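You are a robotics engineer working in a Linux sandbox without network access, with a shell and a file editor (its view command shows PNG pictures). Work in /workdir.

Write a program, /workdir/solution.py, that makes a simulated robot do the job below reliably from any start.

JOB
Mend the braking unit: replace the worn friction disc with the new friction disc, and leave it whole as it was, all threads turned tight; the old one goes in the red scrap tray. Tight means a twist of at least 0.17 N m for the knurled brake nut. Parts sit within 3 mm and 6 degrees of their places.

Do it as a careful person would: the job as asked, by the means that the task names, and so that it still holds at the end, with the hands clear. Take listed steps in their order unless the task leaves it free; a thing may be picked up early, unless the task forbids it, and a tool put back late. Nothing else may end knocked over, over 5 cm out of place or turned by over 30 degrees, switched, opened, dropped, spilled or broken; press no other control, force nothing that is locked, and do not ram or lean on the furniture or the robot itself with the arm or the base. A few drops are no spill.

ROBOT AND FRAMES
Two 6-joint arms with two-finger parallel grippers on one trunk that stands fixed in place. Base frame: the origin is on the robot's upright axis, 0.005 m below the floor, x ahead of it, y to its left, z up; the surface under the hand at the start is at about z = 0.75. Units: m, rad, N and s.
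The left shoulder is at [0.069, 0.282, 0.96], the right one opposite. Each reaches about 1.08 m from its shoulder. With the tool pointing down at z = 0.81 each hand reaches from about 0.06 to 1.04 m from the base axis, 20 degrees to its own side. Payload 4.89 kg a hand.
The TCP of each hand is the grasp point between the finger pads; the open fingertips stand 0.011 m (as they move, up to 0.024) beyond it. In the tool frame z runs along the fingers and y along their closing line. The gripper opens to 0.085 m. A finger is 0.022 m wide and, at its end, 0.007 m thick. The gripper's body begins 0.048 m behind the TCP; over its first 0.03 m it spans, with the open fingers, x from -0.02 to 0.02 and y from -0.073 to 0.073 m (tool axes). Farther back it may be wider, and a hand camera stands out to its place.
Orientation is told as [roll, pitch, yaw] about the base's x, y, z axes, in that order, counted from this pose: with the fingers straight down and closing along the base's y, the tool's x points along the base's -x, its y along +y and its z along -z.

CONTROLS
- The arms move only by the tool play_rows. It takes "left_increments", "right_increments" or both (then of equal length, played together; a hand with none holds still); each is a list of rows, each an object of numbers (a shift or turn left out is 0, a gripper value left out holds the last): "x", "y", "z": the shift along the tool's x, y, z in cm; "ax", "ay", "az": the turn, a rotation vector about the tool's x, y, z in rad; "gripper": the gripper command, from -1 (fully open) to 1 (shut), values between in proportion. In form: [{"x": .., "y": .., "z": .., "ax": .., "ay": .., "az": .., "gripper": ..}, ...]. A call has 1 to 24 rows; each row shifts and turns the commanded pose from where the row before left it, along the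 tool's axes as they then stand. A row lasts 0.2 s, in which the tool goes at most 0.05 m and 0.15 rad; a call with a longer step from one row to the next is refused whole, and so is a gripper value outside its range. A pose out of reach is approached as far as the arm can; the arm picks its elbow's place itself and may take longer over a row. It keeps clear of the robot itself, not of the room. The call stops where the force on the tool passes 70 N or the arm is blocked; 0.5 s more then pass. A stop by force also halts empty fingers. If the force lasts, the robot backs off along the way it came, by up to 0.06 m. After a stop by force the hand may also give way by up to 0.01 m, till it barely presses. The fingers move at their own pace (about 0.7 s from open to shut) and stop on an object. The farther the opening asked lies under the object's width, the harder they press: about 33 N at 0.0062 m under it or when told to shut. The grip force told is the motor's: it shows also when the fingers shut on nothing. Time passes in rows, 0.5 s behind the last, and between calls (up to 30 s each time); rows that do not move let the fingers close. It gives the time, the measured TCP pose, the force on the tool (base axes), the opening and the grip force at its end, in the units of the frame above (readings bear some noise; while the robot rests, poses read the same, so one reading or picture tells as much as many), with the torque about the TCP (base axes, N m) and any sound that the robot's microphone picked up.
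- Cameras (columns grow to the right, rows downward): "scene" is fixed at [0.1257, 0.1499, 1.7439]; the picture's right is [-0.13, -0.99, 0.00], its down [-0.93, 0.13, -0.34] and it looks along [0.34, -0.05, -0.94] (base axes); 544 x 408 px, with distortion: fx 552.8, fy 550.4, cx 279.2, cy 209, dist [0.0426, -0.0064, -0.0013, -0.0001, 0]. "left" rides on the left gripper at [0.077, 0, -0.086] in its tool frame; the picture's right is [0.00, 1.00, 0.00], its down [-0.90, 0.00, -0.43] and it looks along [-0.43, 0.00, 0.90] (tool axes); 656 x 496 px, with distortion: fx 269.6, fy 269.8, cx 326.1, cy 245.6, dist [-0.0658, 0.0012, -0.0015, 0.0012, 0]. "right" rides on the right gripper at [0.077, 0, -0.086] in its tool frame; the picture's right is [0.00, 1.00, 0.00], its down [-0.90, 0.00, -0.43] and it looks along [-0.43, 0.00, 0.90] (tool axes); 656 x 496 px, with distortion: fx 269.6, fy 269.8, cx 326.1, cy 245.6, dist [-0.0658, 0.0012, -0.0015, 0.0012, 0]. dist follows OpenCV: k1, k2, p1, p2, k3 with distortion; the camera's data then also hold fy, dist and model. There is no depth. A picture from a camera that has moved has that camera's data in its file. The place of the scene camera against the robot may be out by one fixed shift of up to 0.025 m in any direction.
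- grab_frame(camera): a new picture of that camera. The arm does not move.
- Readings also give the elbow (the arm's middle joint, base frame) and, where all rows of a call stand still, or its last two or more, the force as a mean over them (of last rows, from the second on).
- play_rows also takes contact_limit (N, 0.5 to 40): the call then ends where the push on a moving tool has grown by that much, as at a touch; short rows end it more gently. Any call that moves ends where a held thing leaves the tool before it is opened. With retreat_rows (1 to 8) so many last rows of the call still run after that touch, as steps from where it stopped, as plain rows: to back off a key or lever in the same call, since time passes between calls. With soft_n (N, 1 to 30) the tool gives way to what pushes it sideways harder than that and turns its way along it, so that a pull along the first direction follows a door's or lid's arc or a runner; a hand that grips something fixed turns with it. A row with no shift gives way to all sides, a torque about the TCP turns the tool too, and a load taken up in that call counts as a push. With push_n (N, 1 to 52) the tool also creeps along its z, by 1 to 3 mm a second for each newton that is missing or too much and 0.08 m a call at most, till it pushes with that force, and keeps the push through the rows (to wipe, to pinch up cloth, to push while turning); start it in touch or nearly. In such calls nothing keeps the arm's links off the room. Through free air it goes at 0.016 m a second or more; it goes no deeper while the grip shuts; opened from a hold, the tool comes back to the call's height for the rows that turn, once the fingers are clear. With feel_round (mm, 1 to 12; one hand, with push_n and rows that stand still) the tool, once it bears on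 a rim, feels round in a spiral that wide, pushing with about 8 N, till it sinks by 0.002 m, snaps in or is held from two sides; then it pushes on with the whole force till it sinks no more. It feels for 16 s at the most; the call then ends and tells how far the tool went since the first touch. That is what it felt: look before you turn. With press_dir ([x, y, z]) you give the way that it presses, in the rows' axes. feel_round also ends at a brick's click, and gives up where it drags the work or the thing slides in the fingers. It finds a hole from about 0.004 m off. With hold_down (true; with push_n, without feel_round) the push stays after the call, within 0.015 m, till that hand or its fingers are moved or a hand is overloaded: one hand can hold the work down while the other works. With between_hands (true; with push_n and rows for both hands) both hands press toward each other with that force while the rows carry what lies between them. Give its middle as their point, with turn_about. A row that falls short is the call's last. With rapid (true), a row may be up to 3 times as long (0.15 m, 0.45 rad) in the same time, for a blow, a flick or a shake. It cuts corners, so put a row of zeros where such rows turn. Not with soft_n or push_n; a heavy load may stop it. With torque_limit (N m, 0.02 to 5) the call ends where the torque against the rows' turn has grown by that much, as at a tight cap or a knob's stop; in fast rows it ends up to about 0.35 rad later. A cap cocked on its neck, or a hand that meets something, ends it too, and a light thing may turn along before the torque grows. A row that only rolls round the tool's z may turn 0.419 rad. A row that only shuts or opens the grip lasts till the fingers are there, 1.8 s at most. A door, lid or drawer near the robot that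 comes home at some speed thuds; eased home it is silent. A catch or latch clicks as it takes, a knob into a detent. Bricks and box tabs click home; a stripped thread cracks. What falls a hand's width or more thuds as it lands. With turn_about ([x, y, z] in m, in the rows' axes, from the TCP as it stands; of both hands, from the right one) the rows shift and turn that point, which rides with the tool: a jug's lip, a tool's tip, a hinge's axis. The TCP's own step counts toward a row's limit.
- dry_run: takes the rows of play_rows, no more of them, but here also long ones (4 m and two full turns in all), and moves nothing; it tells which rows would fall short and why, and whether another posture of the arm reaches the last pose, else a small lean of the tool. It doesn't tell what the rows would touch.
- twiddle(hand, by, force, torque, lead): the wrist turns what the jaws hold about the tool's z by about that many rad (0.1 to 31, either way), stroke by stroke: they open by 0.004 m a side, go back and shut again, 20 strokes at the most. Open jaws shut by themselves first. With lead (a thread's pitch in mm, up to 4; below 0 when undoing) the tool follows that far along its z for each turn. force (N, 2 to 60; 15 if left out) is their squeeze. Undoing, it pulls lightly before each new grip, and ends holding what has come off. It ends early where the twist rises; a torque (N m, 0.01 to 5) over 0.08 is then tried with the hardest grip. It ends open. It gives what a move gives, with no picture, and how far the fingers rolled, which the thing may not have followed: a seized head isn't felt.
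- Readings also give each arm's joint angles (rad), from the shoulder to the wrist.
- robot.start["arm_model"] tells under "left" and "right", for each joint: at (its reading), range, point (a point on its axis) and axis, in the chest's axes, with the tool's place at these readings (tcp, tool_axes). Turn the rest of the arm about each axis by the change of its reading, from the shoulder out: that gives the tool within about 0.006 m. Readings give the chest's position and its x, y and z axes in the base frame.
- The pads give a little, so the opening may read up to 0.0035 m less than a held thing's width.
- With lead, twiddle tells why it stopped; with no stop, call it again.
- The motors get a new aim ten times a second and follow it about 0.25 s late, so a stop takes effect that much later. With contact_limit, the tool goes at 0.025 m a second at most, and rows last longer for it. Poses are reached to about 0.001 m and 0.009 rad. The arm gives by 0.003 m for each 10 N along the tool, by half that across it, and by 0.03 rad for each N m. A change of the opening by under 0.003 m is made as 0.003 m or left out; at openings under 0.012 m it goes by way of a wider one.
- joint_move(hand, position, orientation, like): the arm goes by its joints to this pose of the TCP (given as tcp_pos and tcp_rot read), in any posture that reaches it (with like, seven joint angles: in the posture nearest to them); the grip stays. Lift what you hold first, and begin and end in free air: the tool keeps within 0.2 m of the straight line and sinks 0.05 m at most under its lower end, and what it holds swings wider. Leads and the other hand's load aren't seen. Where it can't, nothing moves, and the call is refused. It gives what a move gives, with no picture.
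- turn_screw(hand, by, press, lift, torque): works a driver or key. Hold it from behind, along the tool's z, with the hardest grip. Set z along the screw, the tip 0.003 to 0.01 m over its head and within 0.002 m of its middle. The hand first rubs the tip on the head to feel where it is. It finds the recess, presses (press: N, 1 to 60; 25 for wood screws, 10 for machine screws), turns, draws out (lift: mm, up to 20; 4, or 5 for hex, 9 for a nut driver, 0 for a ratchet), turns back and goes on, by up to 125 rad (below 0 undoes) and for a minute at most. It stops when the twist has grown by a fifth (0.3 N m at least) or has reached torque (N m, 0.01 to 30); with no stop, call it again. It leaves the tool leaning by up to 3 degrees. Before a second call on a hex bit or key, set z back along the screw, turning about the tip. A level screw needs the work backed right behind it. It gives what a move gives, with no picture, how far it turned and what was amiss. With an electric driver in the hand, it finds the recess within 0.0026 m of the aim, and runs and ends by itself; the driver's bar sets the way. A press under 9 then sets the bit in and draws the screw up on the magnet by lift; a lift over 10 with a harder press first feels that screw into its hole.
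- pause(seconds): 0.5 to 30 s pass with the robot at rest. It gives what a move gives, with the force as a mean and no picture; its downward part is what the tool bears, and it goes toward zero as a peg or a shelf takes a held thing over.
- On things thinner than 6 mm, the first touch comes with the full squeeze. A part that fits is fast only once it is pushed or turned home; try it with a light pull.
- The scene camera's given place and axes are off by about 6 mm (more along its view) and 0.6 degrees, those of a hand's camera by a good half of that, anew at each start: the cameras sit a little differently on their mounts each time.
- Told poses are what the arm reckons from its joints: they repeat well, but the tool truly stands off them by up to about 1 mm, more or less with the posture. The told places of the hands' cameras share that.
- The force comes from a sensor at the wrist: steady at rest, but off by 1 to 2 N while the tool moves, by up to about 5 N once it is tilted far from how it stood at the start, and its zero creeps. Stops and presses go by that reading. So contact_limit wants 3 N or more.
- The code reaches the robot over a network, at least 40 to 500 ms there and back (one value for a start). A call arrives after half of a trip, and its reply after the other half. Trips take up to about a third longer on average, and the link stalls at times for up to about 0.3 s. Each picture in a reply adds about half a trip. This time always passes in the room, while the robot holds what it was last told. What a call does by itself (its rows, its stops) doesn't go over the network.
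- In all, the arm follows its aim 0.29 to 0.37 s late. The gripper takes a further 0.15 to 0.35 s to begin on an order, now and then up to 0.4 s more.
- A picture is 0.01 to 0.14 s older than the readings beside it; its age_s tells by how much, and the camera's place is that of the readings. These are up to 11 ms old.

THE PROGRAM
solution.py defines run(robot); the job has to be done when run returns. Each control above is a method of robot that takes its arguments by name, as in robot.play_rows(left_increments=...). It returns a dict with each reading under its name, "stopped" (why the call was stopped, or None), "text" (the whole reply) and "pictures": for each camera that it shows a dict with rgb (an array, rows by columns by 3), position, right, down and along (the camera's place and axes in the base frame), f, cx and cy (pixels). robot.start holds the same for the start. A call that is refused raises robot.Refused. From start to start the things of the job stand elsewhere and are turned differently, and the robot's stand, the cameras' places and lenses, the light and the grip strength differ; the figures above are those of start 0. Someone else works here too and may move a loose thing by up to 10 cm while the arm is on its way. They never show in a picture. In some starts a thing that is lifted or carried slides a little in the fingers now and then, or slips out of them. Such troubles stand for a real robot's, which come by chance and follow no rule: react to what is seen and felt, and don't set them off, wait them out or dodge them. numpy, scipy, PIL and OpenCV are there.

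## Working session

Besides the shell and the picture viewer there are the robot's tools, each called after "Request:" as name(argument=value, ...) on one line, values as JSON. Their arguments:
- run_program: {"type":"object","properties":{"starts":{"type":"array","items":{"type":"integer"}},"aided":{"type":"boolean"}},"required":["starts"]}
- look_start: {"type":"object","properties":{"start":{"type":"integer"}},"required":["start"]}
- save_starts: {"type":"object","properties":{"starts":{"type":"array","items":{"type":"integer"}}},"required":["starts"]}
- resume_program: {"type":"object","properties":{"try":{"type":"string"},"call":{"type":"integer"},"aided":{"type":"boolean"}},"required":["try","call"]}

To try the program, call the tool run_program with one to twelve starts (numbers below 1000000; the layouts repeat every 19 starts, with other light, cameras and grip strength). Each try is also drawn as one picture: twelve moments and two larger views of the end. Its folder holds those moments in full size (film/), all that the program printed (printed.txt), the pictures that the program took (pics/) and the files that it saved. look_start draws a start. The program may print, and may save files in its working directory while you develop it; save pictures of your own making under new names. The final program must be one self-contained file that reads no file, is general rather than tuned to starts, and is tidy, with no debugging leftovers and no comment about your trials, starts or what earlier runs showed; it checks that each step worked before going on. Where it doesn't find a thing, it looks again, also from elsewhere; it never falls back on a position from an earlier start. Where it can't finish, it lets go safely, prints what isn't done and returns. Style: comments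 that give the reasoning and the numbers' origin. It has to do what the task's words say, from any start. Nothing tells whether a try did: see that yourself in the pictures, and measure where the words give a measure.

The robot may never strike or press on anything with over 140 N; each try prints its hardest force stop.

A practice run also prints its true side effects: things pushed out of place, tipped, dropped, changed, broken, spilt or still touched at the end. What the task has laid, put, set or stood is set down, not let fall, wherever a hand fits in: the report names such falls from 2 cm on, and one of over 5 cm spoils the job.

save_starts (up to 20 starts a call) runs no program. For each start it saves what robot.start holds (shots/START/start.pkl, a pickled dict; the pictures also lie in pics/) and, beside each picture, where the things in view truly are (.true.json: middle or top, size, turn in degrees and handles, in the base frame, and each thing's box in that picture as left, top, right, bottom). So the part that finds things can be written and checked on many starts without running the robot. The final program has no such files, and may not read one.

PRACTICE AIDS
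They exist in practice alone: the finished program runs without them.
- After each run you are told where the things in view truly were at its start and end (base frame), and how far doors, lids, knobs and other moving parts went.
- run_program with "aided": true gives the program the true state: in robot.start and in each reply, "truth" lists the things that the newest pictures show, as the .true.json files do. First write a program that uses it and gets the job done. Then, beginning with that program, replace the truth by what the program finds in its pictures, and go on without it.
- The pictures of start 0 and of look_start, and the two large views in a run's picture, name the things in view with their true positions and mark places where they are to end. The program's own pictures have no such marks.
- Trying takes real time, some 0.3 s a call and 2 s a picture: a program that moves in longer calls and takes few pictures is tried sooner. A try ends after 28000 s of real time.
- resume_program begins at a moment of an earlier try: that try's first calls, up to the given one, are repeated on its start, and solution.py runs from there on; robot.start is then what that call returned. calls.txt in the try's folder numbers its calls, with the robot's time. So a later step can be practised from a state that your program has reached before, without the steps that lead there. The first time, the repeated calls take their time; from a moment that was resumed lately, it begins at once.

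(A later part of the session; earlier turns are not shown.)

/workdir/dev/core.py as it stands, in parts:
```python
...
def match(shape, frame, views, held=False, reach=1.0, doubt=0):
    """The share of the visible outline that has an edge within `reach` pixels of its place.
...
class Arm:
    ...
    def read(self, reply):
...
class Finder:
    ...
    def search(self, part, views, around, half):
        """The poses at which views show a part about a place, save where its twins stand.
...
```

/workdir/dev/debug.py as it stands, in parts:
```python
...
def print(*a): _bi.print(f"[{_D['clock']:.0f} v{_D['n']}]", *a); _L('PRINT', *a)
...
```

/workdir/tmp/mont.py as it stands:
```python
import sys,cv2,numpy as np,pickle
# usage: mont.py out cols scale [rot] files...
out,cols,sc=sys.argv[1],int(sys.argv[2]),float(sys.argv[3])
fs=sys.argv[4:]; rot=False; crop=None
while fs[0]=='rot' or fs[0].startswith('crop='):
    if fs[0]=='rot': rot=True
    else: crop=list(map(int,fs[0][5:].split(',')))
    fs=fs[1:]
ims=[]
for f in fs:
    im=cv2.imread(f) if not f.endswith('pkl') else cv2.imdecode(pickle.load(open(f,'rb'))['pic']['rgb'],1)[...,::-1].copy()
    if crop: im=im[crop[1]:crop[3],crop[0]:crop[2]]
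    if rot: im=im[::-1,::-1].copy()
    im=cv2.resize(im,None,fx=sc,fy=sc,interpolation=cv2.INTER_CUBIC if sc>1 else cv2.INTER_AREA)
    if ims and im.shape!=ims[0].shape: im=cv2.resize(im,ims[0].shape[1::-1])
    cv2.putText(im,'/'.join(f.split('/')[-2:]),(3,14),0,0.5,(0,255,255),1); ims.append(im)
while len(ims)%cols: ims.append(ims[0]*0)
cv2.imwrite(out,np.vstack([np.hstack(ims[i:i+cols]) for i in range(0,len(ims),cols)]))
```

```bash
cd /workdir && cat dev/p5_handle.py
```

```text
# --------------------------------------------------------------------------------------- handling

OPENING = 0.014     # the open jaws pass a part by 7 mm a side
TURNS = np.radians(np.arange(0, 360, 15))

# Where a pad may bear on a part: from the pad's middle line, and from the fingertip.  The pad's
# corners serve a leaning hand, whose lowest edge has to stay off the part's shoulder.
PAD_PLACES = [(0, 0.01), (0, 0.007), (0, 0.0035),
              *[(side * x, z) for x, z in ((0.0055, 0.0055), (0.004, 0.0025), (0.007, 0.003), (0.0085, 0.002))
                for side in (-1, 1)]]

Choice = namedtuple("Choice", "grasp width merit")     # the grasp is the hand's pose in the part's frame

# The plate's rim is too thin to stand on; let go at a tilt under 84 degrees, it settles on its foot.
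PLATE_TIPS = 1.4


def leans(rest):
    """Angles between fingers and a part's axis at which it can be set down so tilted, the easiest first."""
    angles = sorted(np.linspace(0, np.pi, 49), key=lambda angle: abs(angle - rest))
    return [angle for angle in angles if abs(angle - rest) < MOST_LEAN]


def resting(kind, grip, rest):
    """The least leaning pose of the hand that rests its load on the origin, so tilted."""
    lean = pose(turn=tipping(grip, rest))
    return pose(-np.r_[apply(lean @ grip, kind.middle)[:2], kind.extent(lean @ grip)[0]]) @ lean


@cache
def grasps(kind, grip, lean, rest):
    """The hand's poses in a part's frame for a grip and a lean, each with its pad's depth.

    The fingers keep off the part's other faces and, when it is set down so tilted, off the table.
    """
    if grip.slope and not np.isclose(lean, LIES):   # end to end, a lean is the same as a turn
        return []
    # A flat pad meets a hollow wall with its edges first, so that is tried with the jaws wider.
    fingers, found = hand_balls(grip.width + (0.01 if grip.offset else 0.005)), []
    for (x, z), side in product(PAD_PLACES, (-1, 1) if lean else (1,)):
        grasp = (pose((0, grip.offset, grip.height), (grip.slope, 0, 0)) @ pose(turn=(0, side * lean, 0))
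                 @ pose((-x, 0, fingertip(grip.width) - z)))
        at_rest = resting(kind, np.linalg.inv(grasp), tilt_of(grasp) if rest is None else rest)
        if (np.min(kind.gaps(apply(grasp, fingers[:, :3]), np.eye(4)) - fingers[:, 3]) > 0.0018
                and tilt_of(at_rest) < MOST_LEAN and lowest_point(at_rest, grip.width) > 0.001):
            found.append((grasp, z - abs(x) / 2))
    return found


class Handler(Finder):
    """Takes parts up, sets them down and lowers them into their seats.

    A fallen part is righted a quarter turn at a time: a hand that leans by 45 degrees takes it,
    spins it by half a turn, and sets it down.
    """

    def __init__(self, robot):
        super().__init__(robot)
        self.blocked = []           # the last grasps that met something unseen

    def rests(self, part):
        """The tilts at which to set a part down, the best first; None is just as it is held.

        Scrap may as well lie on its face.
        """
        return STANDS, {self.plate: PLATE_TIPS, self.worn: HEADSTAND}.get(part, LIES), None

    def was_blocked(self, hand):
        return any(flat_distance(hand, other) < 0.02 and abs(hand[:3, 1] @ other[:3, 1]) > 0.85
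                   for other in self.blocked)

    def clutter_beside(self, part):
        """Gives a function of a grasp: the share of the fingertips that is over neither part nor table."""
        if part in self.fitted or not part.handled:
            return lambda choice: 0.0
        step, middle = 0.001, apply(part.frame, part.kind.middle)
        grid = level_grid(middle, self.table, 0.12, step)
        own = np.linalg.norm(grid[..., :2] - middle[:2], axis=2) < part.kind.radius + 0.004
        free = own | bare_table(self.close_views, grid, ~own)[0]

        def share(choice):
            balls = hand_balls(choice.width + OPENING)
            tips = apply(part.frame @ choice.grasp, balls[balls[:, 2] < balls[0, 2] + 0.01, :3])
            columns, rows = np.round((tips - grid[0, 0])[:, :2] / step).astype(int).T
            return 1 - free[rows, columns].mean()
        return share

    def clear_of(self, hand, top):
        """A hand's pose drawn back along its fingers till they are 10 mm or more over this height."""
        return self.arm.within_reach(hand @ pose(max(top + 0.036 - hand[2, 3], 0.02) / hand[2, 2] * UP))

    def room_at(self, hand, gap, part, frame, lift=0.03):
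        """The room for a hand at a part and on its way there; none where the arm falls short."""
        if hand[2, 2] < np.cos(MOST_LEAN) or not (self.arm.reaches(hand) and self.arm.reaches(raised(hand, lift))):
            return -np.inf
        return min(self.clearance(place, gap, part)
                   for place in (hand, self.clear_of(hand, part.kind.extent(frame)[1])))

    def grasp_choices(self, part, frames, lift, rests):
        """Lists of grasps that work with a part in all these poses, the least leaning first."""
        level = np.arctan2(frames[0][2, 1], frames[0][2, 0] + 1e-3)     # the jaws close level at this turn
        turns = [upright((0, 0, 0), level + turn) for turn in TURNS]
        for rest, grip in product(rests, part.kind.grips):
            for lean in leans(tilt_of(frames[0]) if rest is None else rest):
                choices = []
                for (grasp, depth), turn in product(grasps(part.kind, grip, lean, rest), turns):
                    hands = [frame @ turn @ grasp for frame in frames]
                    room = min(self.room_at(hand, grip.width + OPENING, part, frame, lift)
                               for hand, frame in zip(hands, frames))
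                    if room > 0.0015 and not self.was_blocked(hands[0]):
                        effort = max(abs(self.arm.posture(hand).wrist) + 3 * tilt_of(hand) for hand in hands)
                        merit = min(room, 0.01) + 1.5 * depth - 0.002 * effort
                        choices.append(Choice(turn @ grasp, grip.width, merit))
                if choices:
                    yield choices

    def plan_grasp(self, part, lift, goal=None):
        """The best grasp with which the arm can lift a part, and set it on a goal."""
        frames = [part.frame] if goal is None or tilt_of(part.frame) > 0.3 else [part.frame, goal]
        clutter, bests = self.clutter_beside(part), []
        for choices in self.grasp_choices(part, frames, max(lift, 0.03), self.rests(part)):
            bests.append(max(choices, key=lambda choice: choice.merit - 0.06 * clutter(choice)))
            if clutter(bests[-1]) < 0.15:
                break
        if not bests:
            self.blocked = []
            raise Mishap(f"the fingers cannot get at {part.name}")
        return min(bests, key=lambda choice: round(clutter(choice), 1))

    def confirm(self, part, view):
        """Make sure, from just over it, that a part is still there; unless its neighbours hide it."""
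        shape, middle = part.kind.shape, apply(part.frame, part.kind.middle)
        if self.gaps(np.linspace(view.camera[:3, 3], middle, 20)[:16], part).min() < 0.01:
            return
        frame = fit(shape, part.frame, [*self.close_views, view], [0.002, 0.002, 0.001, 0, 0, 0],
                    reaches=(5, 3, 2, 1.5))
        if match(shape, frame, [view], reach=2.5) < 0.45:
            raise Mishap(f"{part.name} has been moved")
        part.frame = frame

    def pick(self, part, lift, goal=None):
        """Take a part from where it was just seen, and lift it."""
        arm = self.arm
        grasp, width, _ = self.plan_grasp(part, lift, goal)
        arm.jaws(width + OPENING)
        self.travel(self.clear_of(part.frame @ grasp, part.kind.extent(part.frame)[1]))
        if part not in self.fitted:
            self.confirm(part, arm.look())
        hand = part.frame @ grasp
        if arm.feel(hand[:3, 3] - arm.aim[:3, 3], 8) and arm.hand[2, 3] > hand[2, 3] + 0.003:
            self.blocked = [*self.blocked[-1:], hand]
            raise Mishap(f"the fingers met something beside {part.name}")

        arm.jaws(0)
        part.handled = True
        if abs(arm.gap - width) > 0.003:
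            arm.jaws(width + OPENING)
            raise Mishap(f"the jaws missed {part.name}")
        # The jaws centre the part along their line; in the other ways it stays where it was.
        arm.load, arm.grip = part, pose(relative(arm.hand, hand)[:3, 3] * (1, 0, 1)) @ np.linalg.inv(grasp)
        self.fitted.discard(part)
        # The cover is a push fit; the unit's weight of some 40 N holds against that pull.
        if arm.feel(lift * UP, 36 if part is self.cover else 20):
            arm.jaws(width + OPENING)
            raise Mishap(f"{part.name} catches on something")

    def check_grip(self, view):
        """Measure how the load sits in the jaws; True if it has slid since it was last seen."""
        arm, shape = self.arm, self.arm.load.kind.shape
        spin = 0.03 if arm.load.kind.period else 0
        pinched = apply(np.linalg.inv(arm.grip), (0.006 - fingertip(arm.gap)) * UP)
        fit_held = partial(fit, shape, views=[view], axes=view.hand[:3, :3], held=True)

        def merit(frame):   # a tilted rim fits two poses, but the pinched spot is still between the pads
            return match(shape, frame, [view], held=True) - 8 * abs(apply(relative(view.hand, frame), pinched)[0])

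        firm = fit_held(view.hand @ arm.grip, freedom=[0.002, 0.001, 0, 0, 0, spin], reaches=(4, 3, 2, 1.5))
        # It may be anywhere down the pads, and may have swung about the jaws' line.  So much
        # freedom always fits a little better, and has to win by a margin.
        loose = max((fit_held(view.hand @ raised(arm.grip, -slide), freedom=[0.005, 0.0005, 0.003, 0.01, swing, spin])
                     for slide, swing in product(np.arange(0, 0.021, 0.004), (0.01, 0.2))), key=merit)
        slid = merit(loose) > merit(firm) + 0.18
        frame = loose if slid else firm
        if match(shape, frame, [view], held=True, reach=1.5) > SEEN:
            arm.grip = relative(view.hand, frame)
        elif arm.gap < SHUT:
            arm.lose_load()
        return slid

    def hand_for(self, frame):
        """The hand's pose that gives its load this pose."""
        return frame @ np.linalg.inv(self.arm.grip)

    def let_go(self):
        arm, part = self.arm, self.arm.load
        arm.jaws(arm.gap + OPENING)
        arm.move(self.clear_of(arm.aim, part.kind.extent(part.frame)[1]), 0.02, settle=True)

    def placing(self, spots):
        """The hand's pose that sets its load down on the first of some spots that will do.

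        The load is stood up if the grasp allows it.  Else it is laid with its top toward the
        shoulder, as far as that goes, and where the next grasp can take it further.
        """
        arm, part = self.arm, self.arm.load
        rests = self.rests(part)
        for (rest, next_rests), spot in product(((STANDS, ()), (rests[1], rests[:1]), (rests[1], rests[1:2]),
                                                 (None, rests[:2]), (None, ())), spots):
            at_rest = resting(part.kind, arm.grip, tilt_of(arm.grip) if rest is None else rest)
            hands = [hand for hand in (arm.facing(spot, yaw) @ at_rest for yaw in TURNS)
                     if self.room_at(hand, arm.gap + OPENING, part, hand @ arm.grip) > -0.001]
            if hands and rest not in (LIES, None):
                return min(hands, key=lambda hand: abs(arm.posture(hand).wrist))
            if hands:
                # A little off the arm's heading, as the last joint stops short of half a turn.
                hand = min(hands, key=lambda hand: (hand @ arm.grip)[:3, 2] @ arm.facing(spot, 0.26)[:3, 0])
                if not next_rests or any(self.grasp_choices(part, [hand @ arm.grip], 0.03, next_rests)):
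                    return hand
        raise Mishap(f"there is no room to set {part.name} down")

    def set_down(self, spots):
        """Lower the load on to one of some spots till it bears there, and let go."""
        arm = self.arm
        hand = self.placing(spots)
        self.travel(raised(hand, 0.03))
        if self.check_grip(arm.look()):
            hand = self.placing(spots)
            self.travel(raised(hand, 0.03))
        for force in (4, 6):        # a first stop in mid-air may be the force reading's noise
            touched = arm.feel((hand[2, 3] - 0.012 - arm.aim[2, 3]) * UP, force, fine=0.02)
            if arm.hand[2, 3] < hand[2, 3] + 0.003:
                break
        # A wide part that hangs askew touches early, with its rim.
        if not touched or arm.hand[2, 3] > hand[2, 3] + max(0.012, 0.45 * arm.load.kind.radius):
            raise Mishap(f"the place for {arm.load.name} is not clear")
        self.let_go()

    def park(self):
        """Set the load down on a free spot; if none is known, look over the table for one."""
        part = self.arm.load
        if not self.overviews:
            self.look_for_room(part)
        try:
            self.set_down(self.free_spots(part) + self.free_spots(part, spare=0.01))
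        except Mishap:
            self.overviews = []
            raise

    def holds_squarely(self):
        """Whether the load is held by its top.  The wrist spins a nut, which has to lie on its axis."""
        arm, grip = self.arm, self.arm.load.kind.grips[0]
        lean, offset = (0.02, 0.0015) if arm.load.kind is NUT else (0.25, 0.01)
        return (tilt_of(arm.grip) < lean and abs(apply(arm.grip, grip.height * UP)[0]) < offset
                and abs(arm.gap - grip.width) < 0.003)

    def fetch(self, part, lift, goal=None):
        """Take up a loose part squarely by its top, standing it up or bringing it nearer first."""
        for _ in range(7):
            self.locate(part)
            if tilt_of(part.frame) > 0.5 or not self.arm.reaches(self.arm.facing(part.frame[:3, 3])):
                self.look_for_room(part)
            self.pick(part, lift, goal)
            if self.holds_squarely():
                return
            self.park()
        raise Mishap(f"{part.name} cannot be gripped squarely")

    def lower_on(self, part, rest, clear, turn):
        """Lower the load over its seat, till its foot stands `rest` over that.

        `clear` is the height from which it is aimed, just over what it has to slip on to, and
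        `turn` its turn against the seat.
        """
        arm = self.arm

        def target(height, nudge=0.0):
            return self.hand_for(raised(self.seat(part), height) @ upright((0, 0, 0), turn + nudge))

        # The pointed studs and shaft guide a part from 2 mm off, but hardly turn it.
        for nudge in (0, 0, 0.05, -0.05, 0.1, -0.1) if part is self.new else (0, 0, 0):
            self.travel(self.at_height(target(clear), self.travel_height(target(clear))))
            view = arm.look()
            if self.check_grip(view) and not (self.holds_squarely() and arm.reaches(target(clear))):
                raise Mishap(f"{part.name} has slid in the fingers")
            self.sight_unit(view)
            self.travel(target(clear, nudge))
            for force in (5, 9):
                arm.feel((target(rest)[2, 3] - 0.004 - arm.aim[2, 3]) * UP, force, fine=0.03)
                excess = arm.hand[2, 3] - target(rest)[2, 3]
                if abs(excess) < 0.002:
                    return
                if excess < 0:
                    break
            arm.move(raised(arm.aim, clear - rest - excess), 0.01)
        raise Mishap(f"{part.name} does not go on")
```

View /workdir/runs/026_start150/film.png

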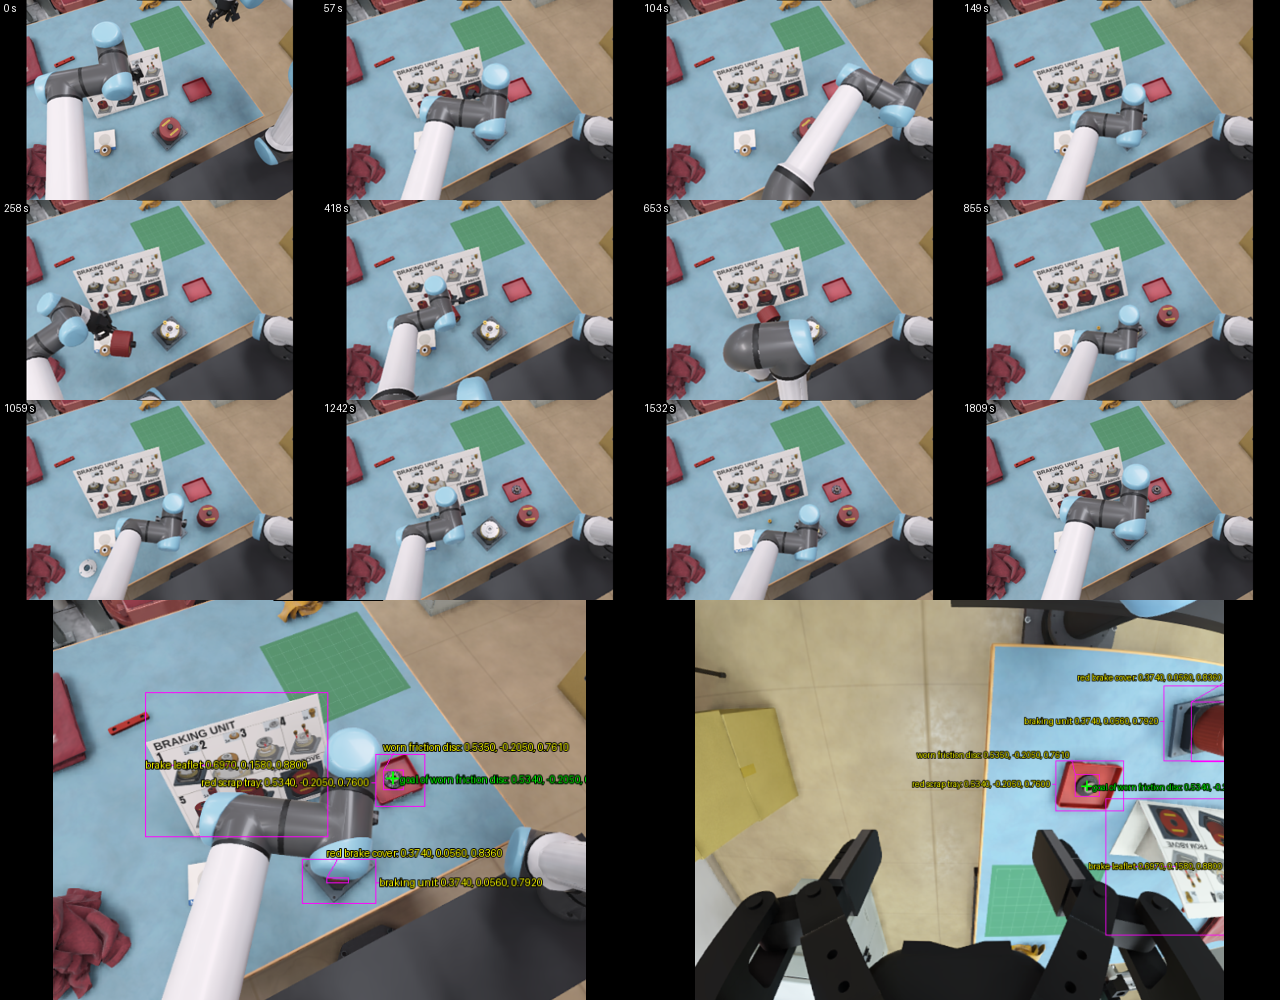

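```bash
cd /workdir && P=runs/026_start150/pics; F=$(ls $P/*_left.png | sed 's/.*\///' | sort -n | sed -n 24,59p | sed "s#^#$P/#"); python3 tmp/mont.py tmp/m.png 6 0.45 $F
```

```text
(no output)
```

View /workdir/tmp/m.png

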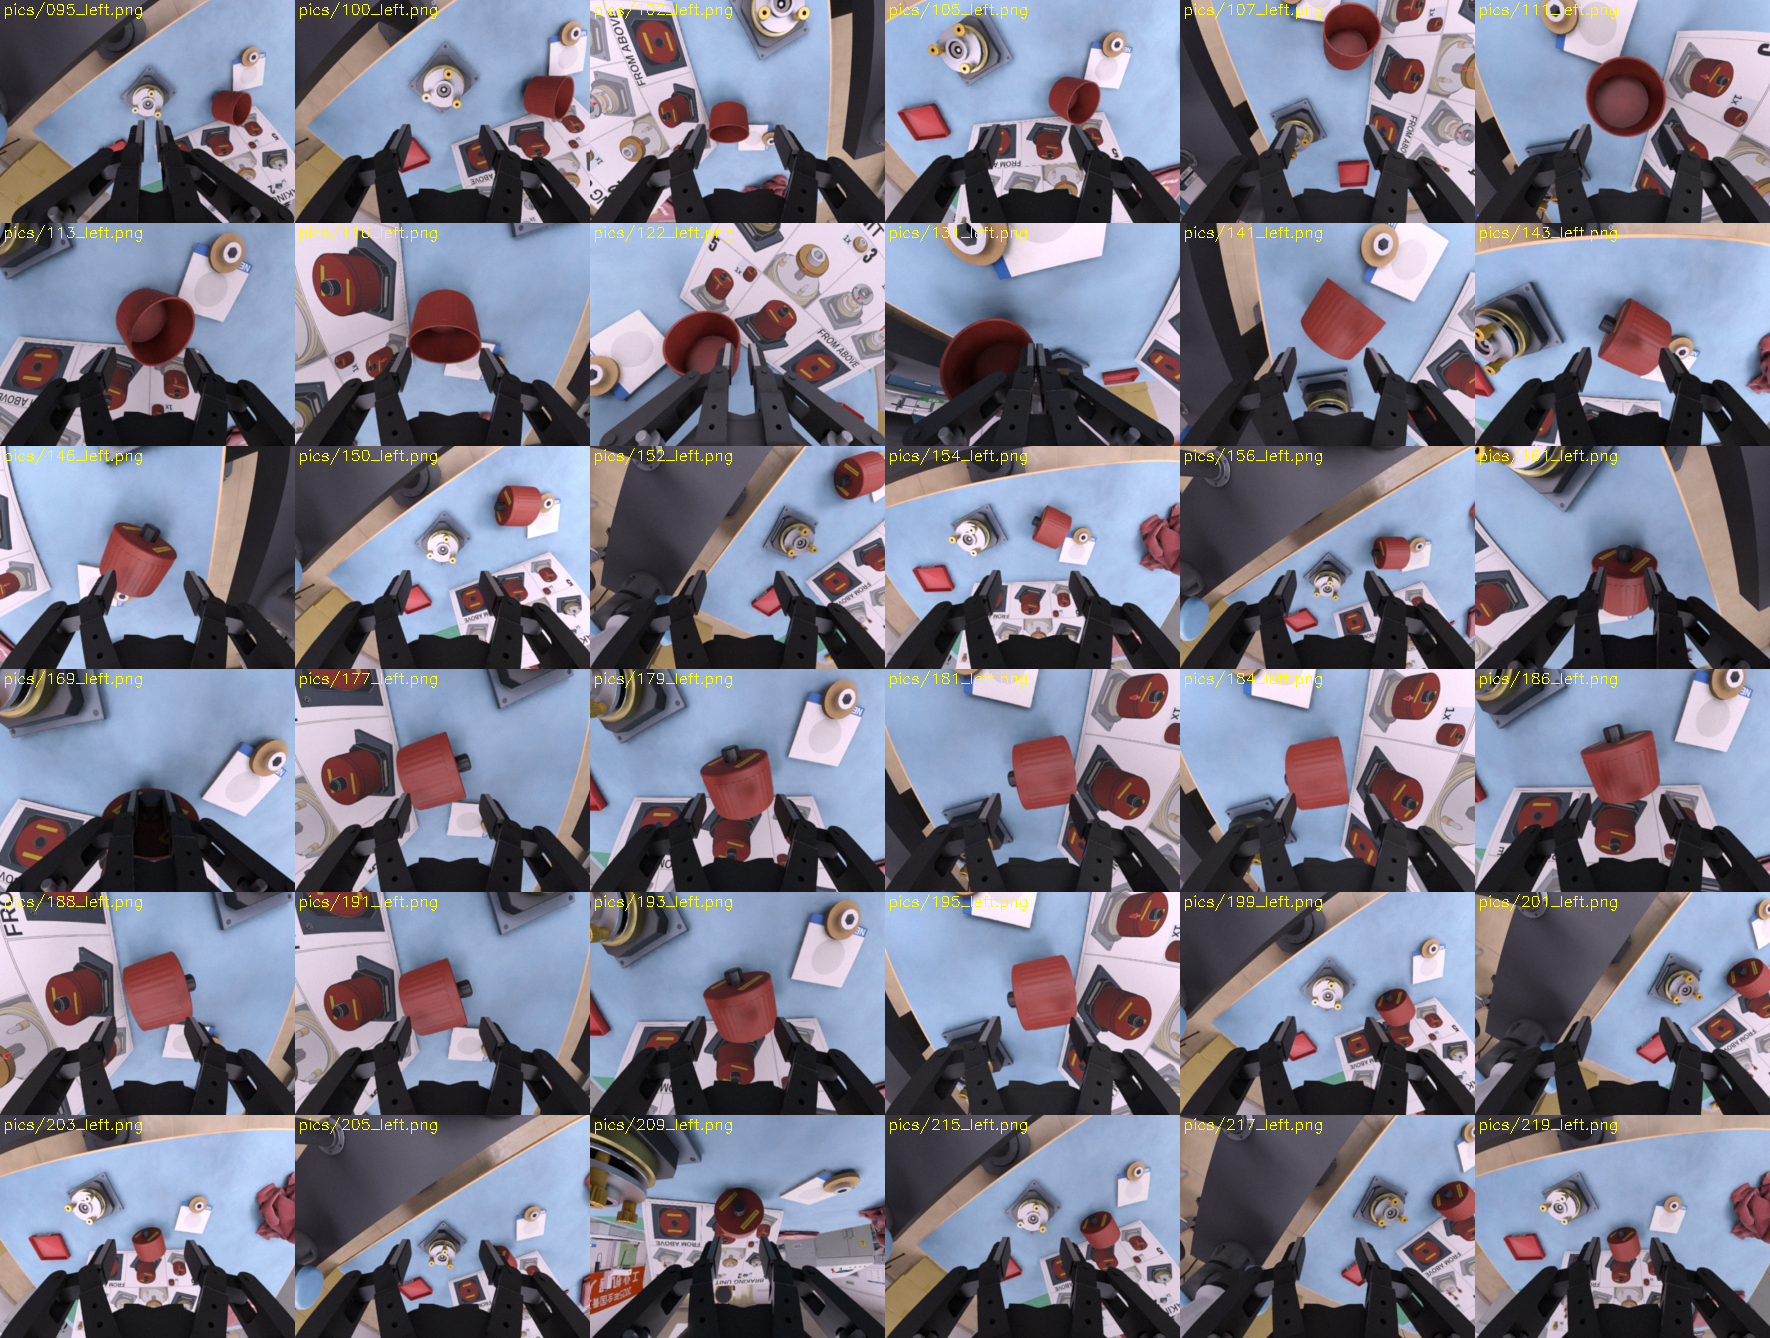

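```bash
cd /workdir && P=runs/026_start150/pics; A=$(ls $P/*_left.png | sed 's/.*\///' | sort -n | sed -n '4,6p;8p' | sed "s#^#$P/#"); B=$(ls $P/*_left.png | sed 's/.*\///' | sort -n | tail -2 | sed "s#^#$P/#"); python3 tmp/mont.py tmp/m.png 3 1.8 crop=168,90,488,350 $A $B
```

```text
(no output)
```

View /workdir/tmp/m.png

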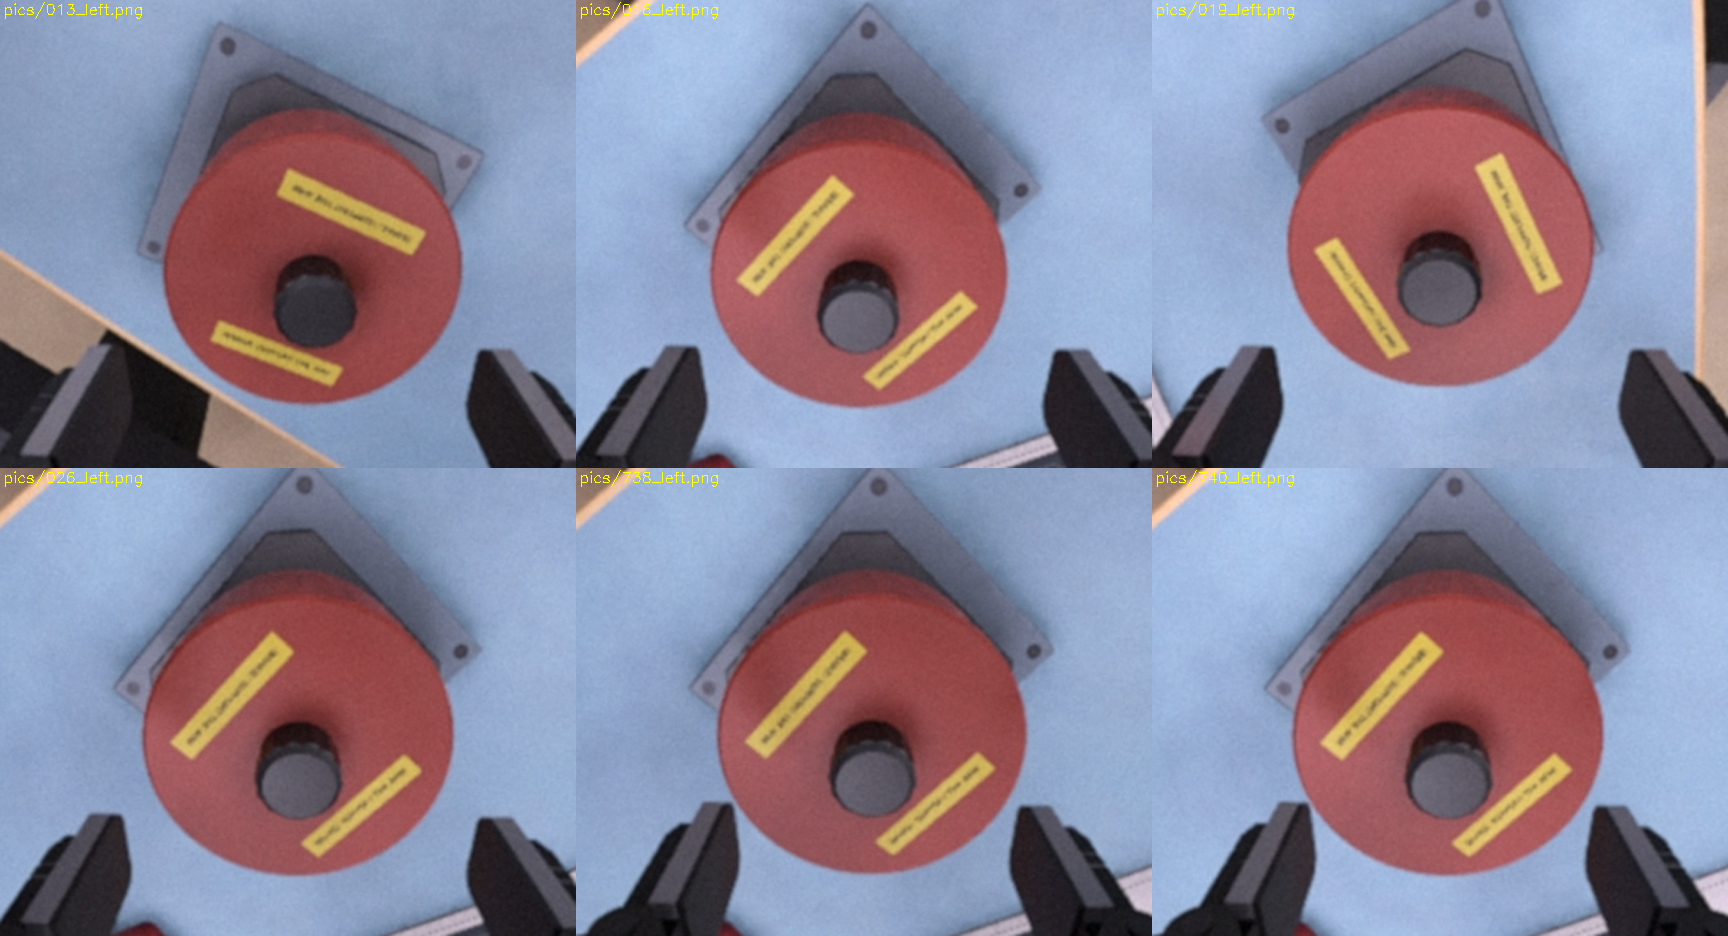

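```bash
cd /workdir && sed -n 1,30p tmp/t7.py; nproc; ls runs | cut -c1-3 | uniq -c | tr '\n' ' '; ls runs/020_start*/log.txt | wc -l; grep -h "view v" runs/025_start124/log.txt | sed 's/.*\[/[/' | sort | uniq -c
```

```text
exec(open('/workdir/tmp/off.py').read())
import json,time
def mk(s):
    class R: start=pickle.load(open(f'/workdir/shots/{s}/start.pkl','rb'))
    T={}
    for ss in (s%19+19,s%19,s):
      for f in glob.glob(f'/workdir/shots/{ss}/pics/*.true.json'):
        for t in json.load(open(f))['things']:
            if 'centre' in t: T[t['name']]=t
    j=Job(R); u=T['braking unit']; j.table=u['foot_top_z'][0]; j.unit=upright((*u['centre'][:2],j.table),np.radians(u['yaw']))
    for p in j.fitted: p.frame=j.seat(p)
    return j,T
if __name__=='__main__':
  for s in range(19):
    j,T=mk(s); out=[]
    def P(p,lift,goal=None):
        t=time.time()
        try:
            g,w,_=j.plan_grasp(p,lift,goal); h=p.frame@g
            out.append(f"{p.name[4:9]} lean{np.degrees(tilt_of(g)):.0f} w{w} tip{(apply(g,hand_balls(w)[:140,:3])[:,2].min())*1e3:.1f} q6{j.arm.posture(h).wrist:.1f} room{j.clearance(h,w+OPENING,p)*1e3:.0f} {time.time()-t:.1f}s")
        except Mishap as m: out.append(str(m))
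    P(j.cover,0.072); j.cover.frame=None
    for n in j.nuts: n.frame=None
    P(j.plate,0.023); j.plate.frame=None
    if 'red scrap tray' in T:
        goal=np.array([*T['red scrap tray']['centre'][:2],j.table+0.004]); sw=yaw_of(j.arm.facing(goal))-yaw_of(j.arm.facing(j.unit[:3,3]))
        P(j.worn,0.04,upright(goal,yaw_of(j.unit)+sw))
    j.new.frame=upright((*T['new friction disc']['centre'][:2],j.table+0.008),np.radians(T['new friction disc']['yaw'])); P(j.new,0.012)
    print(s,' | '.join(out))
2
      1 002       1 003       1 004       1 005       1 006       1 007       1 008       1 009       3 011      12 012       7 013      12 014      12 015      12 016      12 017      12 018      12 019      12 020       1 021       1 022      12 023      12 024      12 025      12 026 12
      6 ['attempt', 'calibrate']
      3 ['attempt', 'find_leaflet']
      3 ['attempt', 'install']
      1 ['attempt', 'scrap_worn_disc']
      1 ['calibrate', 'touch_knob']
      6 ['fetch', 'pick']
      1 ['find_nuts', 'locate_unit']
      3 ['install', 'locate_unit']
      3 ['install', 'lower_on']
      6 ['install_nut', 'locate_unit']
     30 ['locate', 'inspect']
      6 ['locate', 'survey']
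      5 ['park', 'set_down']
      1 ['press_cover', 'locate_unit']
      1 ['press_cover', 'touch_knob']
      2 ['remove', 'look_for_room']
      3 ['remove_nut', 'locate_unit']
      3 ['remove_nut', 'look_for_room']
      1 ['scrap_worn_disc', 'set_down']
      3 ['start_thread', 'lower_on']
      3 ['take_off', 'locate_unit']
```

```bash
cd /workdir && cat tmp/off.py; grep -v '^\[[0-9]*\]    \.' runs/025_start124/log.txt | grep -E "unit|seated|inspect|grip|rise" | head -24 | cut -c1-170
cat > tmp/t41.py <<'E'
import glob,re,numpy as np,collections
S=collections.defaultdict(list)
for r in sorted(glob.glob('/workdir/runs/0[12][0-9]_start*/log.txt')):
    name=r.split('/')[-2]
    if int(name[:3])<15: continue
    L=[l for l in open(r).read().split('\n') if not re.match(r'\[\d+\]    \.',l)]; ctx=None; v=0
    step=0
    for i,l in enumerate(L):
        m=re.search(r"view v(\d+) (.*)",l)
        if m: v,ctx=int(m[1]),m[2]
        nxt=next((x.split('=== ')[1].split(' real')[0] for x in L[i:] if '===' in x),'')
        m=re.search(r'\] unit (\w+) .* q \[(\S+)\]',l)
        if m and 'cover' not in nxt: S['unit '+m[1]+' '+re.sub(r'\d','',nxt)+(' held' if 'lower_on' in ctx else '')].append((float(m[2]),name,v))
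        m=re.search(r'\] seated (.*) (True|False) \[(\S+)\]',l)
        if m: S['seated '+m[1]+' '+m[2]+' '+ctx].append((float(m[3]),name,v))
        m=re.search(r'\] rise nut \d (\S+) \[(\S+)\]',l)
        if m: S['rise '+('None' if m[1]=='None' else 'seen')].append((float(m[2]),name,v))
        m=re.search(r'\] inspect (.*) True .* t(\S+) \[([^\]]*)\]',l)
        if m and float(m[2])<5: S['inspect '+re.sub(r'\d','',m[1])].append((sorted(map(float,m[3].split(',')))[1],name,v))
        m=re.search(r'\] grip (.*) slid (\w+) .* t(\S+) q \[(\S+)\]',l)
        if m and float(m[3])<10: S['grip '+re.sub(r'\d','',m[1])+' '+m[2]].append((float(m[4]),name,v))
for k in sorted(S):
    a=sorted(S[k]); q=np.array([x[0] for x in a])
    print(f'{k:75s} n={len(q):4d} med {np.median(q):.2f} max {q.max():.2f} low',[(x[0],x[1][:3]+'/'+x[1][9:],x[2]) for x in a[:3]])
E
python3 tmp/t41.py
```

```text
import sys,pickle,cv2,numpy as np,glob
sys.path.insert(0,'/workdir/dev')
from core import *
import core
np.set_printoptions(precision=4,suppress=True,linewidth=200)
KINDS={'red brake cover':COVER,'knurled brake nut':NUT,'pressure plate':PLATE,'new friction disc':NEW_DISC,'worn friction disc':WORN_DISC,'red scrap tray':TRAY}
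def load(run,n):
    d=pickle.load(open(f'/workdir/runs/{run}/v{n:03d}.pkl','rb')); pic=dict(d['pic']); pic['rgb']=cv2.imdecode(pic['rgb'],1)
    v=View(pic); v.camera,v.hand,v.gap=d['camera'],d['hand'],d['gap']; v.rgb=pic['rgb']; v.d=d
    if d['load']: v.load=KINDS[d['load'][0]].shape, v.hand@d['load'][1]
    return v
def true_frames(v,name):
    k=KINDS[name]; h=0.025 if k is TRAY else k.height
    return [upright(np.array(t['centre'])-h/2*UP,np.radians(t['yaw'])) for t in v.d['truth'] or [] if t['name']==name and 'centre' in t]
def draw(v,items,path=None,around=None,half=70,sc=4):
    im=cv2.resize(v.rgb[...,::-1],None,fx=sc,fy=sc,interpolation=cv2.INTER_CUBIC)
    for shape,fr,*held in items:
        idx,px,n,off=v.edges(shape,fr,1.0,bool(held))
        p=px-np.where(np.isfinite(off),off,0)[:,None]*n
        for q,o in zip(p,off): cv2.circle(im,tuple(np.round((q+0.5)*sc-0.5).astype(int).tolist()),1,(0,255,0) if abs(o)<1 else (255,0,255),-1)
    if around is not None:
        c=np.clip(v.project(np.array([around]))[0],half,np.array(v.rgb.shape[1::-1])-half).astype(int); im=im[(c[1]-half)*sc:(c[1]+half)*sc,(c[0]-half)*sc:(c[0]+half)*sc]
    if path: cv2.imwrite(path,im)
    return im
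def f2(fr): return f"{fr[:3,3]} y{np.degrees(yaw_of(fr)):.1f} t{np.degrees(tilt_of(fr)):.1f}"
[41] === done find the unit real 34
[74]   view v013 ['locate', 'inspect']
[78]   view v014 ['locate', 'inspect']
[82]   view v015 ['locate', 'inspect']
[82] inspect the new disc True [0.5123 0.4949 0.7629] y-23.1 t0.0 [0.91, 0.93, 0.93] 
[103]   view v020 ['locate', 'inspect']
[107]   view v021 ['locate', 'inspect']
[111]   view v022 ['locate', 'inspect']
[111] inspect the scrap tray True [ 0.5681 -0.1096  0.7538] y-91.1 t0.0 [0.91, 0.91, 0.91] 
[122]   view v024 ['take_off', 'locate_unit']
[122] unit True [0.3989 0.305  0.7547] y78.6 t0.0 q [0.21] 
[122] seated the cover True [0.96] 
[139] grip the cover slid False [ 0.0003  0.0001 -0.096 ] y74.9 t0.0 q [0.94] 
[150]   view v026 ['find_nuts', 'locate_unit']
[150] unit True [0.3983 0.3053 0.7547] y78.6 t0.0 q [0.67] 
[158]   view v028 ['remove_nut', 'locate_unit']
[158] unit True [0.3984 0.3053 0.7547] y-101.4 t0.0 q [0.97] 
[158] rise nut 1 -0.11 [0.89]
[232] grip nut 1 slid False [-0.0002  0.0001 -0.0335] y-0.0 t0.0 q [0.74] 
[248]   view v031 ['remove_nut', 'locate_unit']
[248] unit True [0.3985 0.3052 0.7547] y-101.4 t0.0 q [0.95] 
[248] rise nut 2 -0.08 [0.97]
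[323] grip nut 2 slid False [ 0.      0.     -0.0334] y0.0 t0.0 q [0.82] 
[339]   view v034 ['remove_nut', 'locate_unit']
grip nut  False                                                             n= 458 med 0.81 max 0.91 low [(0.58, '024/121', 65), (0.64, '015/44', 87), (0.64, '019/75', 130)]
grip nut  True                                                              n=   6 med 0.87 max 0.89 low [(0.76, '017/113', 81), (0.85, '015/41', 124), (0.87, '016/71', 29)]
grip the cover False                                                        n= 171 med 0.91 max 0.97 low [(0.6, '017/115', 85), (0.61, '017/115', 83), (0.62, '017/115', 84)]
grip the cover True                                                         n=  10 med 0.91 max 0.95 low [(0.85, '020/56', 166), (0.88, '023/77', 234), (0.89, '018/72', 59)]
grip the new disc False                                                     n=  70 med 0.83 max 0.89 low [(0.72, '020/73', 184), (0.74, '017/113', 60), (0.74, '024/121', 51)]
grip the new disc True                                                      n=   2 med 0.83 max 0.88 low [(0.78, '019/66', 67), (0.88, '015/41', 90)]
grip the pressure plate False                                               n= 137 med 0.81 max 0.92 low [(0.46, '017/106', 35), (0.65, '024/121', 36), (0.68, '017/108', 88)]
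grip the pressure plate True                                                n=   7 med 0.84 max 0.87 low [(0.77, '017/101', 72), (0.84, '016/58', 57), (0.84, '017/100', 33)]
grip the worn disc False                                                    n=  67 med 0.88 max 0.97 low [(0.69, '019/58', 63), (0.75, '024/119', 53), (0.79, '023/58', 76)]
grip the worn disc True                                                     n=   4 med 0.87 max 0.90 low [(0.8, '019/61', 71), (0.86, '023/86', 84), (0.88, '023/94', 68)]
inspect nut                                                                 n= 270 med 0.92 max 0.97 low [(0.72, '015/41', 51), (0.77, '023/94', 122), (0.79, '017/115', 74)]
inspect the cover                                                           n=  92 med 0.96 max 0.97 low [(0.94, '017/104', 81), (0.95, '015/41', 153), (0.95, '015/51', 104)]
inspect the new disc                                                        n= 175 med 0.92 max 0.99 low [(0.61, '019/58', 108), (0.63, '019/58', 78), (0.63, '019/58', 83)]
inspect the pressure plate                                                  n= 110 med 0.86 max 0.96 low [(0.58, '015/43', 75), (0.58, '015/43', 80), (0.58, '015/43', 85)]
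inspect the scrap tray                                                      n= 291 med 0.91 max 0.92 low [(0.6, '017/107', 17), (0.6, '018/69', 17), (0.6, '020/69', 20)]
inspect the worn disc                                                       n=  84 med 0.91 max 0.97 low [(0.82, '023/84', 92), (0.83, '019/61', 111), (0.83, '019/61', 122)]
rise None                                                                   n= 353 med 0.13 max 0.46 low [(0.0, '019/57', 158), (0.0, '020/73', 28), (0.0, '020/73', 214)]
rise seen                                                                   n= 499 med 0.91 max 1.00 low [(0.81, '015/46', 57), (0.81, '017/105', 140), (0.81, '023/77', 199)]
seated the cover False ['install', 'locate_unit']                           n=   1 med 0.10 max 0.10 low [(0.1, '015/38', 130)]
seated the cover False ['take_off', 'locate_unit']                          n=  45 med 0.09 max 0.16 low [(0.01, '018/61', 36), (0.03, '015/47', 34), (0.03, '015/47', 39)]
seated the cover True ['attempt', 'install']                                n=  74 med 0.91 max 0.99 low [(0.51, '019/59', 171), (0.53, '019/75', 240), (0.55, '024/110', 87)]
seated the cover True ['take_off', 'locate_unit']                           n= 111 med 0.98 max 0.99 low [(0.8, '015/43', 27), (0.91, '017/102', 27), (0.95, '016/71', 21)]
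seated the new disc False ['install', 'locate_unit']                        n=  37 med 0.07 max 0.10 low [(0.03, '019/62', 88), (0.03, '019/66', 59), (0.03, '023/93', 77)]
seated the new disc True ['attempt', 'install']                             n=  72 med 0.88 max 0.93 low [(0.83, '017/109', 51), (0.85, '017/106', 51), (0.85, '020/71', 82)]
seated the pressure plate False ['install', 'locate_unit']                  n=  28 med 0.48 max 0.61 low [(0.32, '023/73', 117), (0.34, '023/73', 128), (0.39, '015/38', 74)]
seated the pressure plate False ['take_off', 'locate_unit']                 n=  66 med 0.48 max 0.66 low [(0.22, '023/58', 43), (0.26, '020/71', 39), (0.28, '020/67', 55)]
seated the pressure plate True ['attempt', 'install']                       n=  70 med 0.82 max 0.91 low [(0.6, '019/57', 128), (0.63, '017/109', 58), (0.64, '024/112', 63)]
seated the pressure plate True ['take_off', 'locate_unit']                  n=  90 med 0.85 max 0.92 low [(0.68, '017/109', 34), (0.76, '023/93', 41), (0.77, '024/123', 37)]
seated the worn disc False ['take_off', 'locate_unit']                      n=  53 med 0.15 max 0.36 low [(0.07, '017/105', 96), (0.07, '023/93', 59), (0.09, '017/105', 60)]
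seated the worn disc True ['take_off', 'locate_unit']                       n= 136 med 0.97 max 1.00 low [(0.92, '019/62', 66), (0.93, '016/57', 70), (0.93, '016/62', 69)]
unit False FAILED take the pressure plate off                               n=  33 med 0.52 max 0.55 low [(0.48, '016/71', 69), (0.49, '016/71', 44), (0.49, '016/71', 45)]
unit False done fit the pressure plate                                      n=   6 med 0.52 max 0.53 low [(0.5, '023/73', 126), (0.5, '023/73', 127), (0.52, '023/73', 114)]
unit False done take the pressure plate off                                 n=   8 med 0.47 max 0.52 low [(0.36, '023/58', 42), (0.41, '023/58', 43), (0.42, '023/58', 40)]
unit True FAILED fit and tighten nut                                        n=  16 med 0.86 max 0.89 low [(0.81, '020/61', 139), (0.81, '020/61', 157), (0.82, '020/61', 145)]
unit True FAILED fit the new disc                                           n=  16 med 0.88 max 0.91 low [(0.81, '019/58', 95), (0.82, '019/58', 85), (0.83, '019/58', 67)]
unit True FAILED fit the pressure plate                                     n=  14 med 0.86 max 0.92 low [(0.61, '020/58', 201), (0.62, '020/58', 183), (0.63, '020/58', 174)]
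unit True FAILED put the worn disc in the scrap tray                        n=  68 med 0.87 max 0.92 low [(0.77, '016/57', 74), (0.8, '016/57', 62), (0.8, '016/57', 66)]
unit True FAILED take the pressure plate off                                n=  19 med 0.86 max 0.97 low [(0.55, '016/71', 54), (0.56, '016/71', 62), (0.8, '019/65', 68)]
unit True FAILED undo nut                                                   n=  30 med 0.94 max 0.98 low [(0.88, '015/46', 59), (0.9, '015/40', 41), (0.9, '015/40', 66)]
unit True done find the nuts                                                n= 102 med 0.69 max 0.98 low [(0.6, '015/46', 36), (0.6, '016/65', 21), (0.6, '018/65', 56)]
unit True done fit and tighten nut                                          n= 473 med 0.87 max 0.93 low [(0.72, '023/84', 144), (0.72, '024/122', 85), (0.74, '017/103', 77)]
unit True done fit and tighten nut  held                                    n= 208 med 0.84 max 0.93 low [(0.72, '025/125', 65), (0.73, '017/103', 83), (0.73, '023/94', 129)]
unit True done fit the new disc                                             n= 115 med 0.88 max 0.94 low [(0.72, '015/38', 54), (0.75, '023/93', 77), (0.76, '023/93', 72)]
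unit True done fit the new disc held                                        n=  72 med 0.92 max 1.00 low [(0.73, '017/104', 48), (0.78, '017/107', 48), (0.78, '023/93', 85)]
unit True done fit the pressure plate                                       n= 112 med 0.87 max 0.94 low [(0.6, '023/73', 128), (0.63, '023/73', 117), (0.71, '015/38', 74)]
unit True done fit the pressure plate held                                  n=  70 med 0.91 max 1.00 low [(0.8, '020/73', 203), (0.83, '015/54', 71), (0.83, '017/104', 55)]
unit True done put the worn disc in the scrap tray                          n= 121 med 0.88 max 0.95 low [(0.7, '023/58', 59), (0.71, '020/58', 53), (0.71, '023/74', 67)]
unit True done take the pressure plate off                                  n= 140 med 0.92 max 0.98 low [(0.57, '020/67', 55), (0.58, '020/69', 39), (0.58, '020/71', 39)]
unit True done undo nut                                                     n= 333 med 0.95 max 0.98 low [(0.87, '024/122', 35), (0.87, '024/122', 39), (0.88, '015/46', 45)]
```

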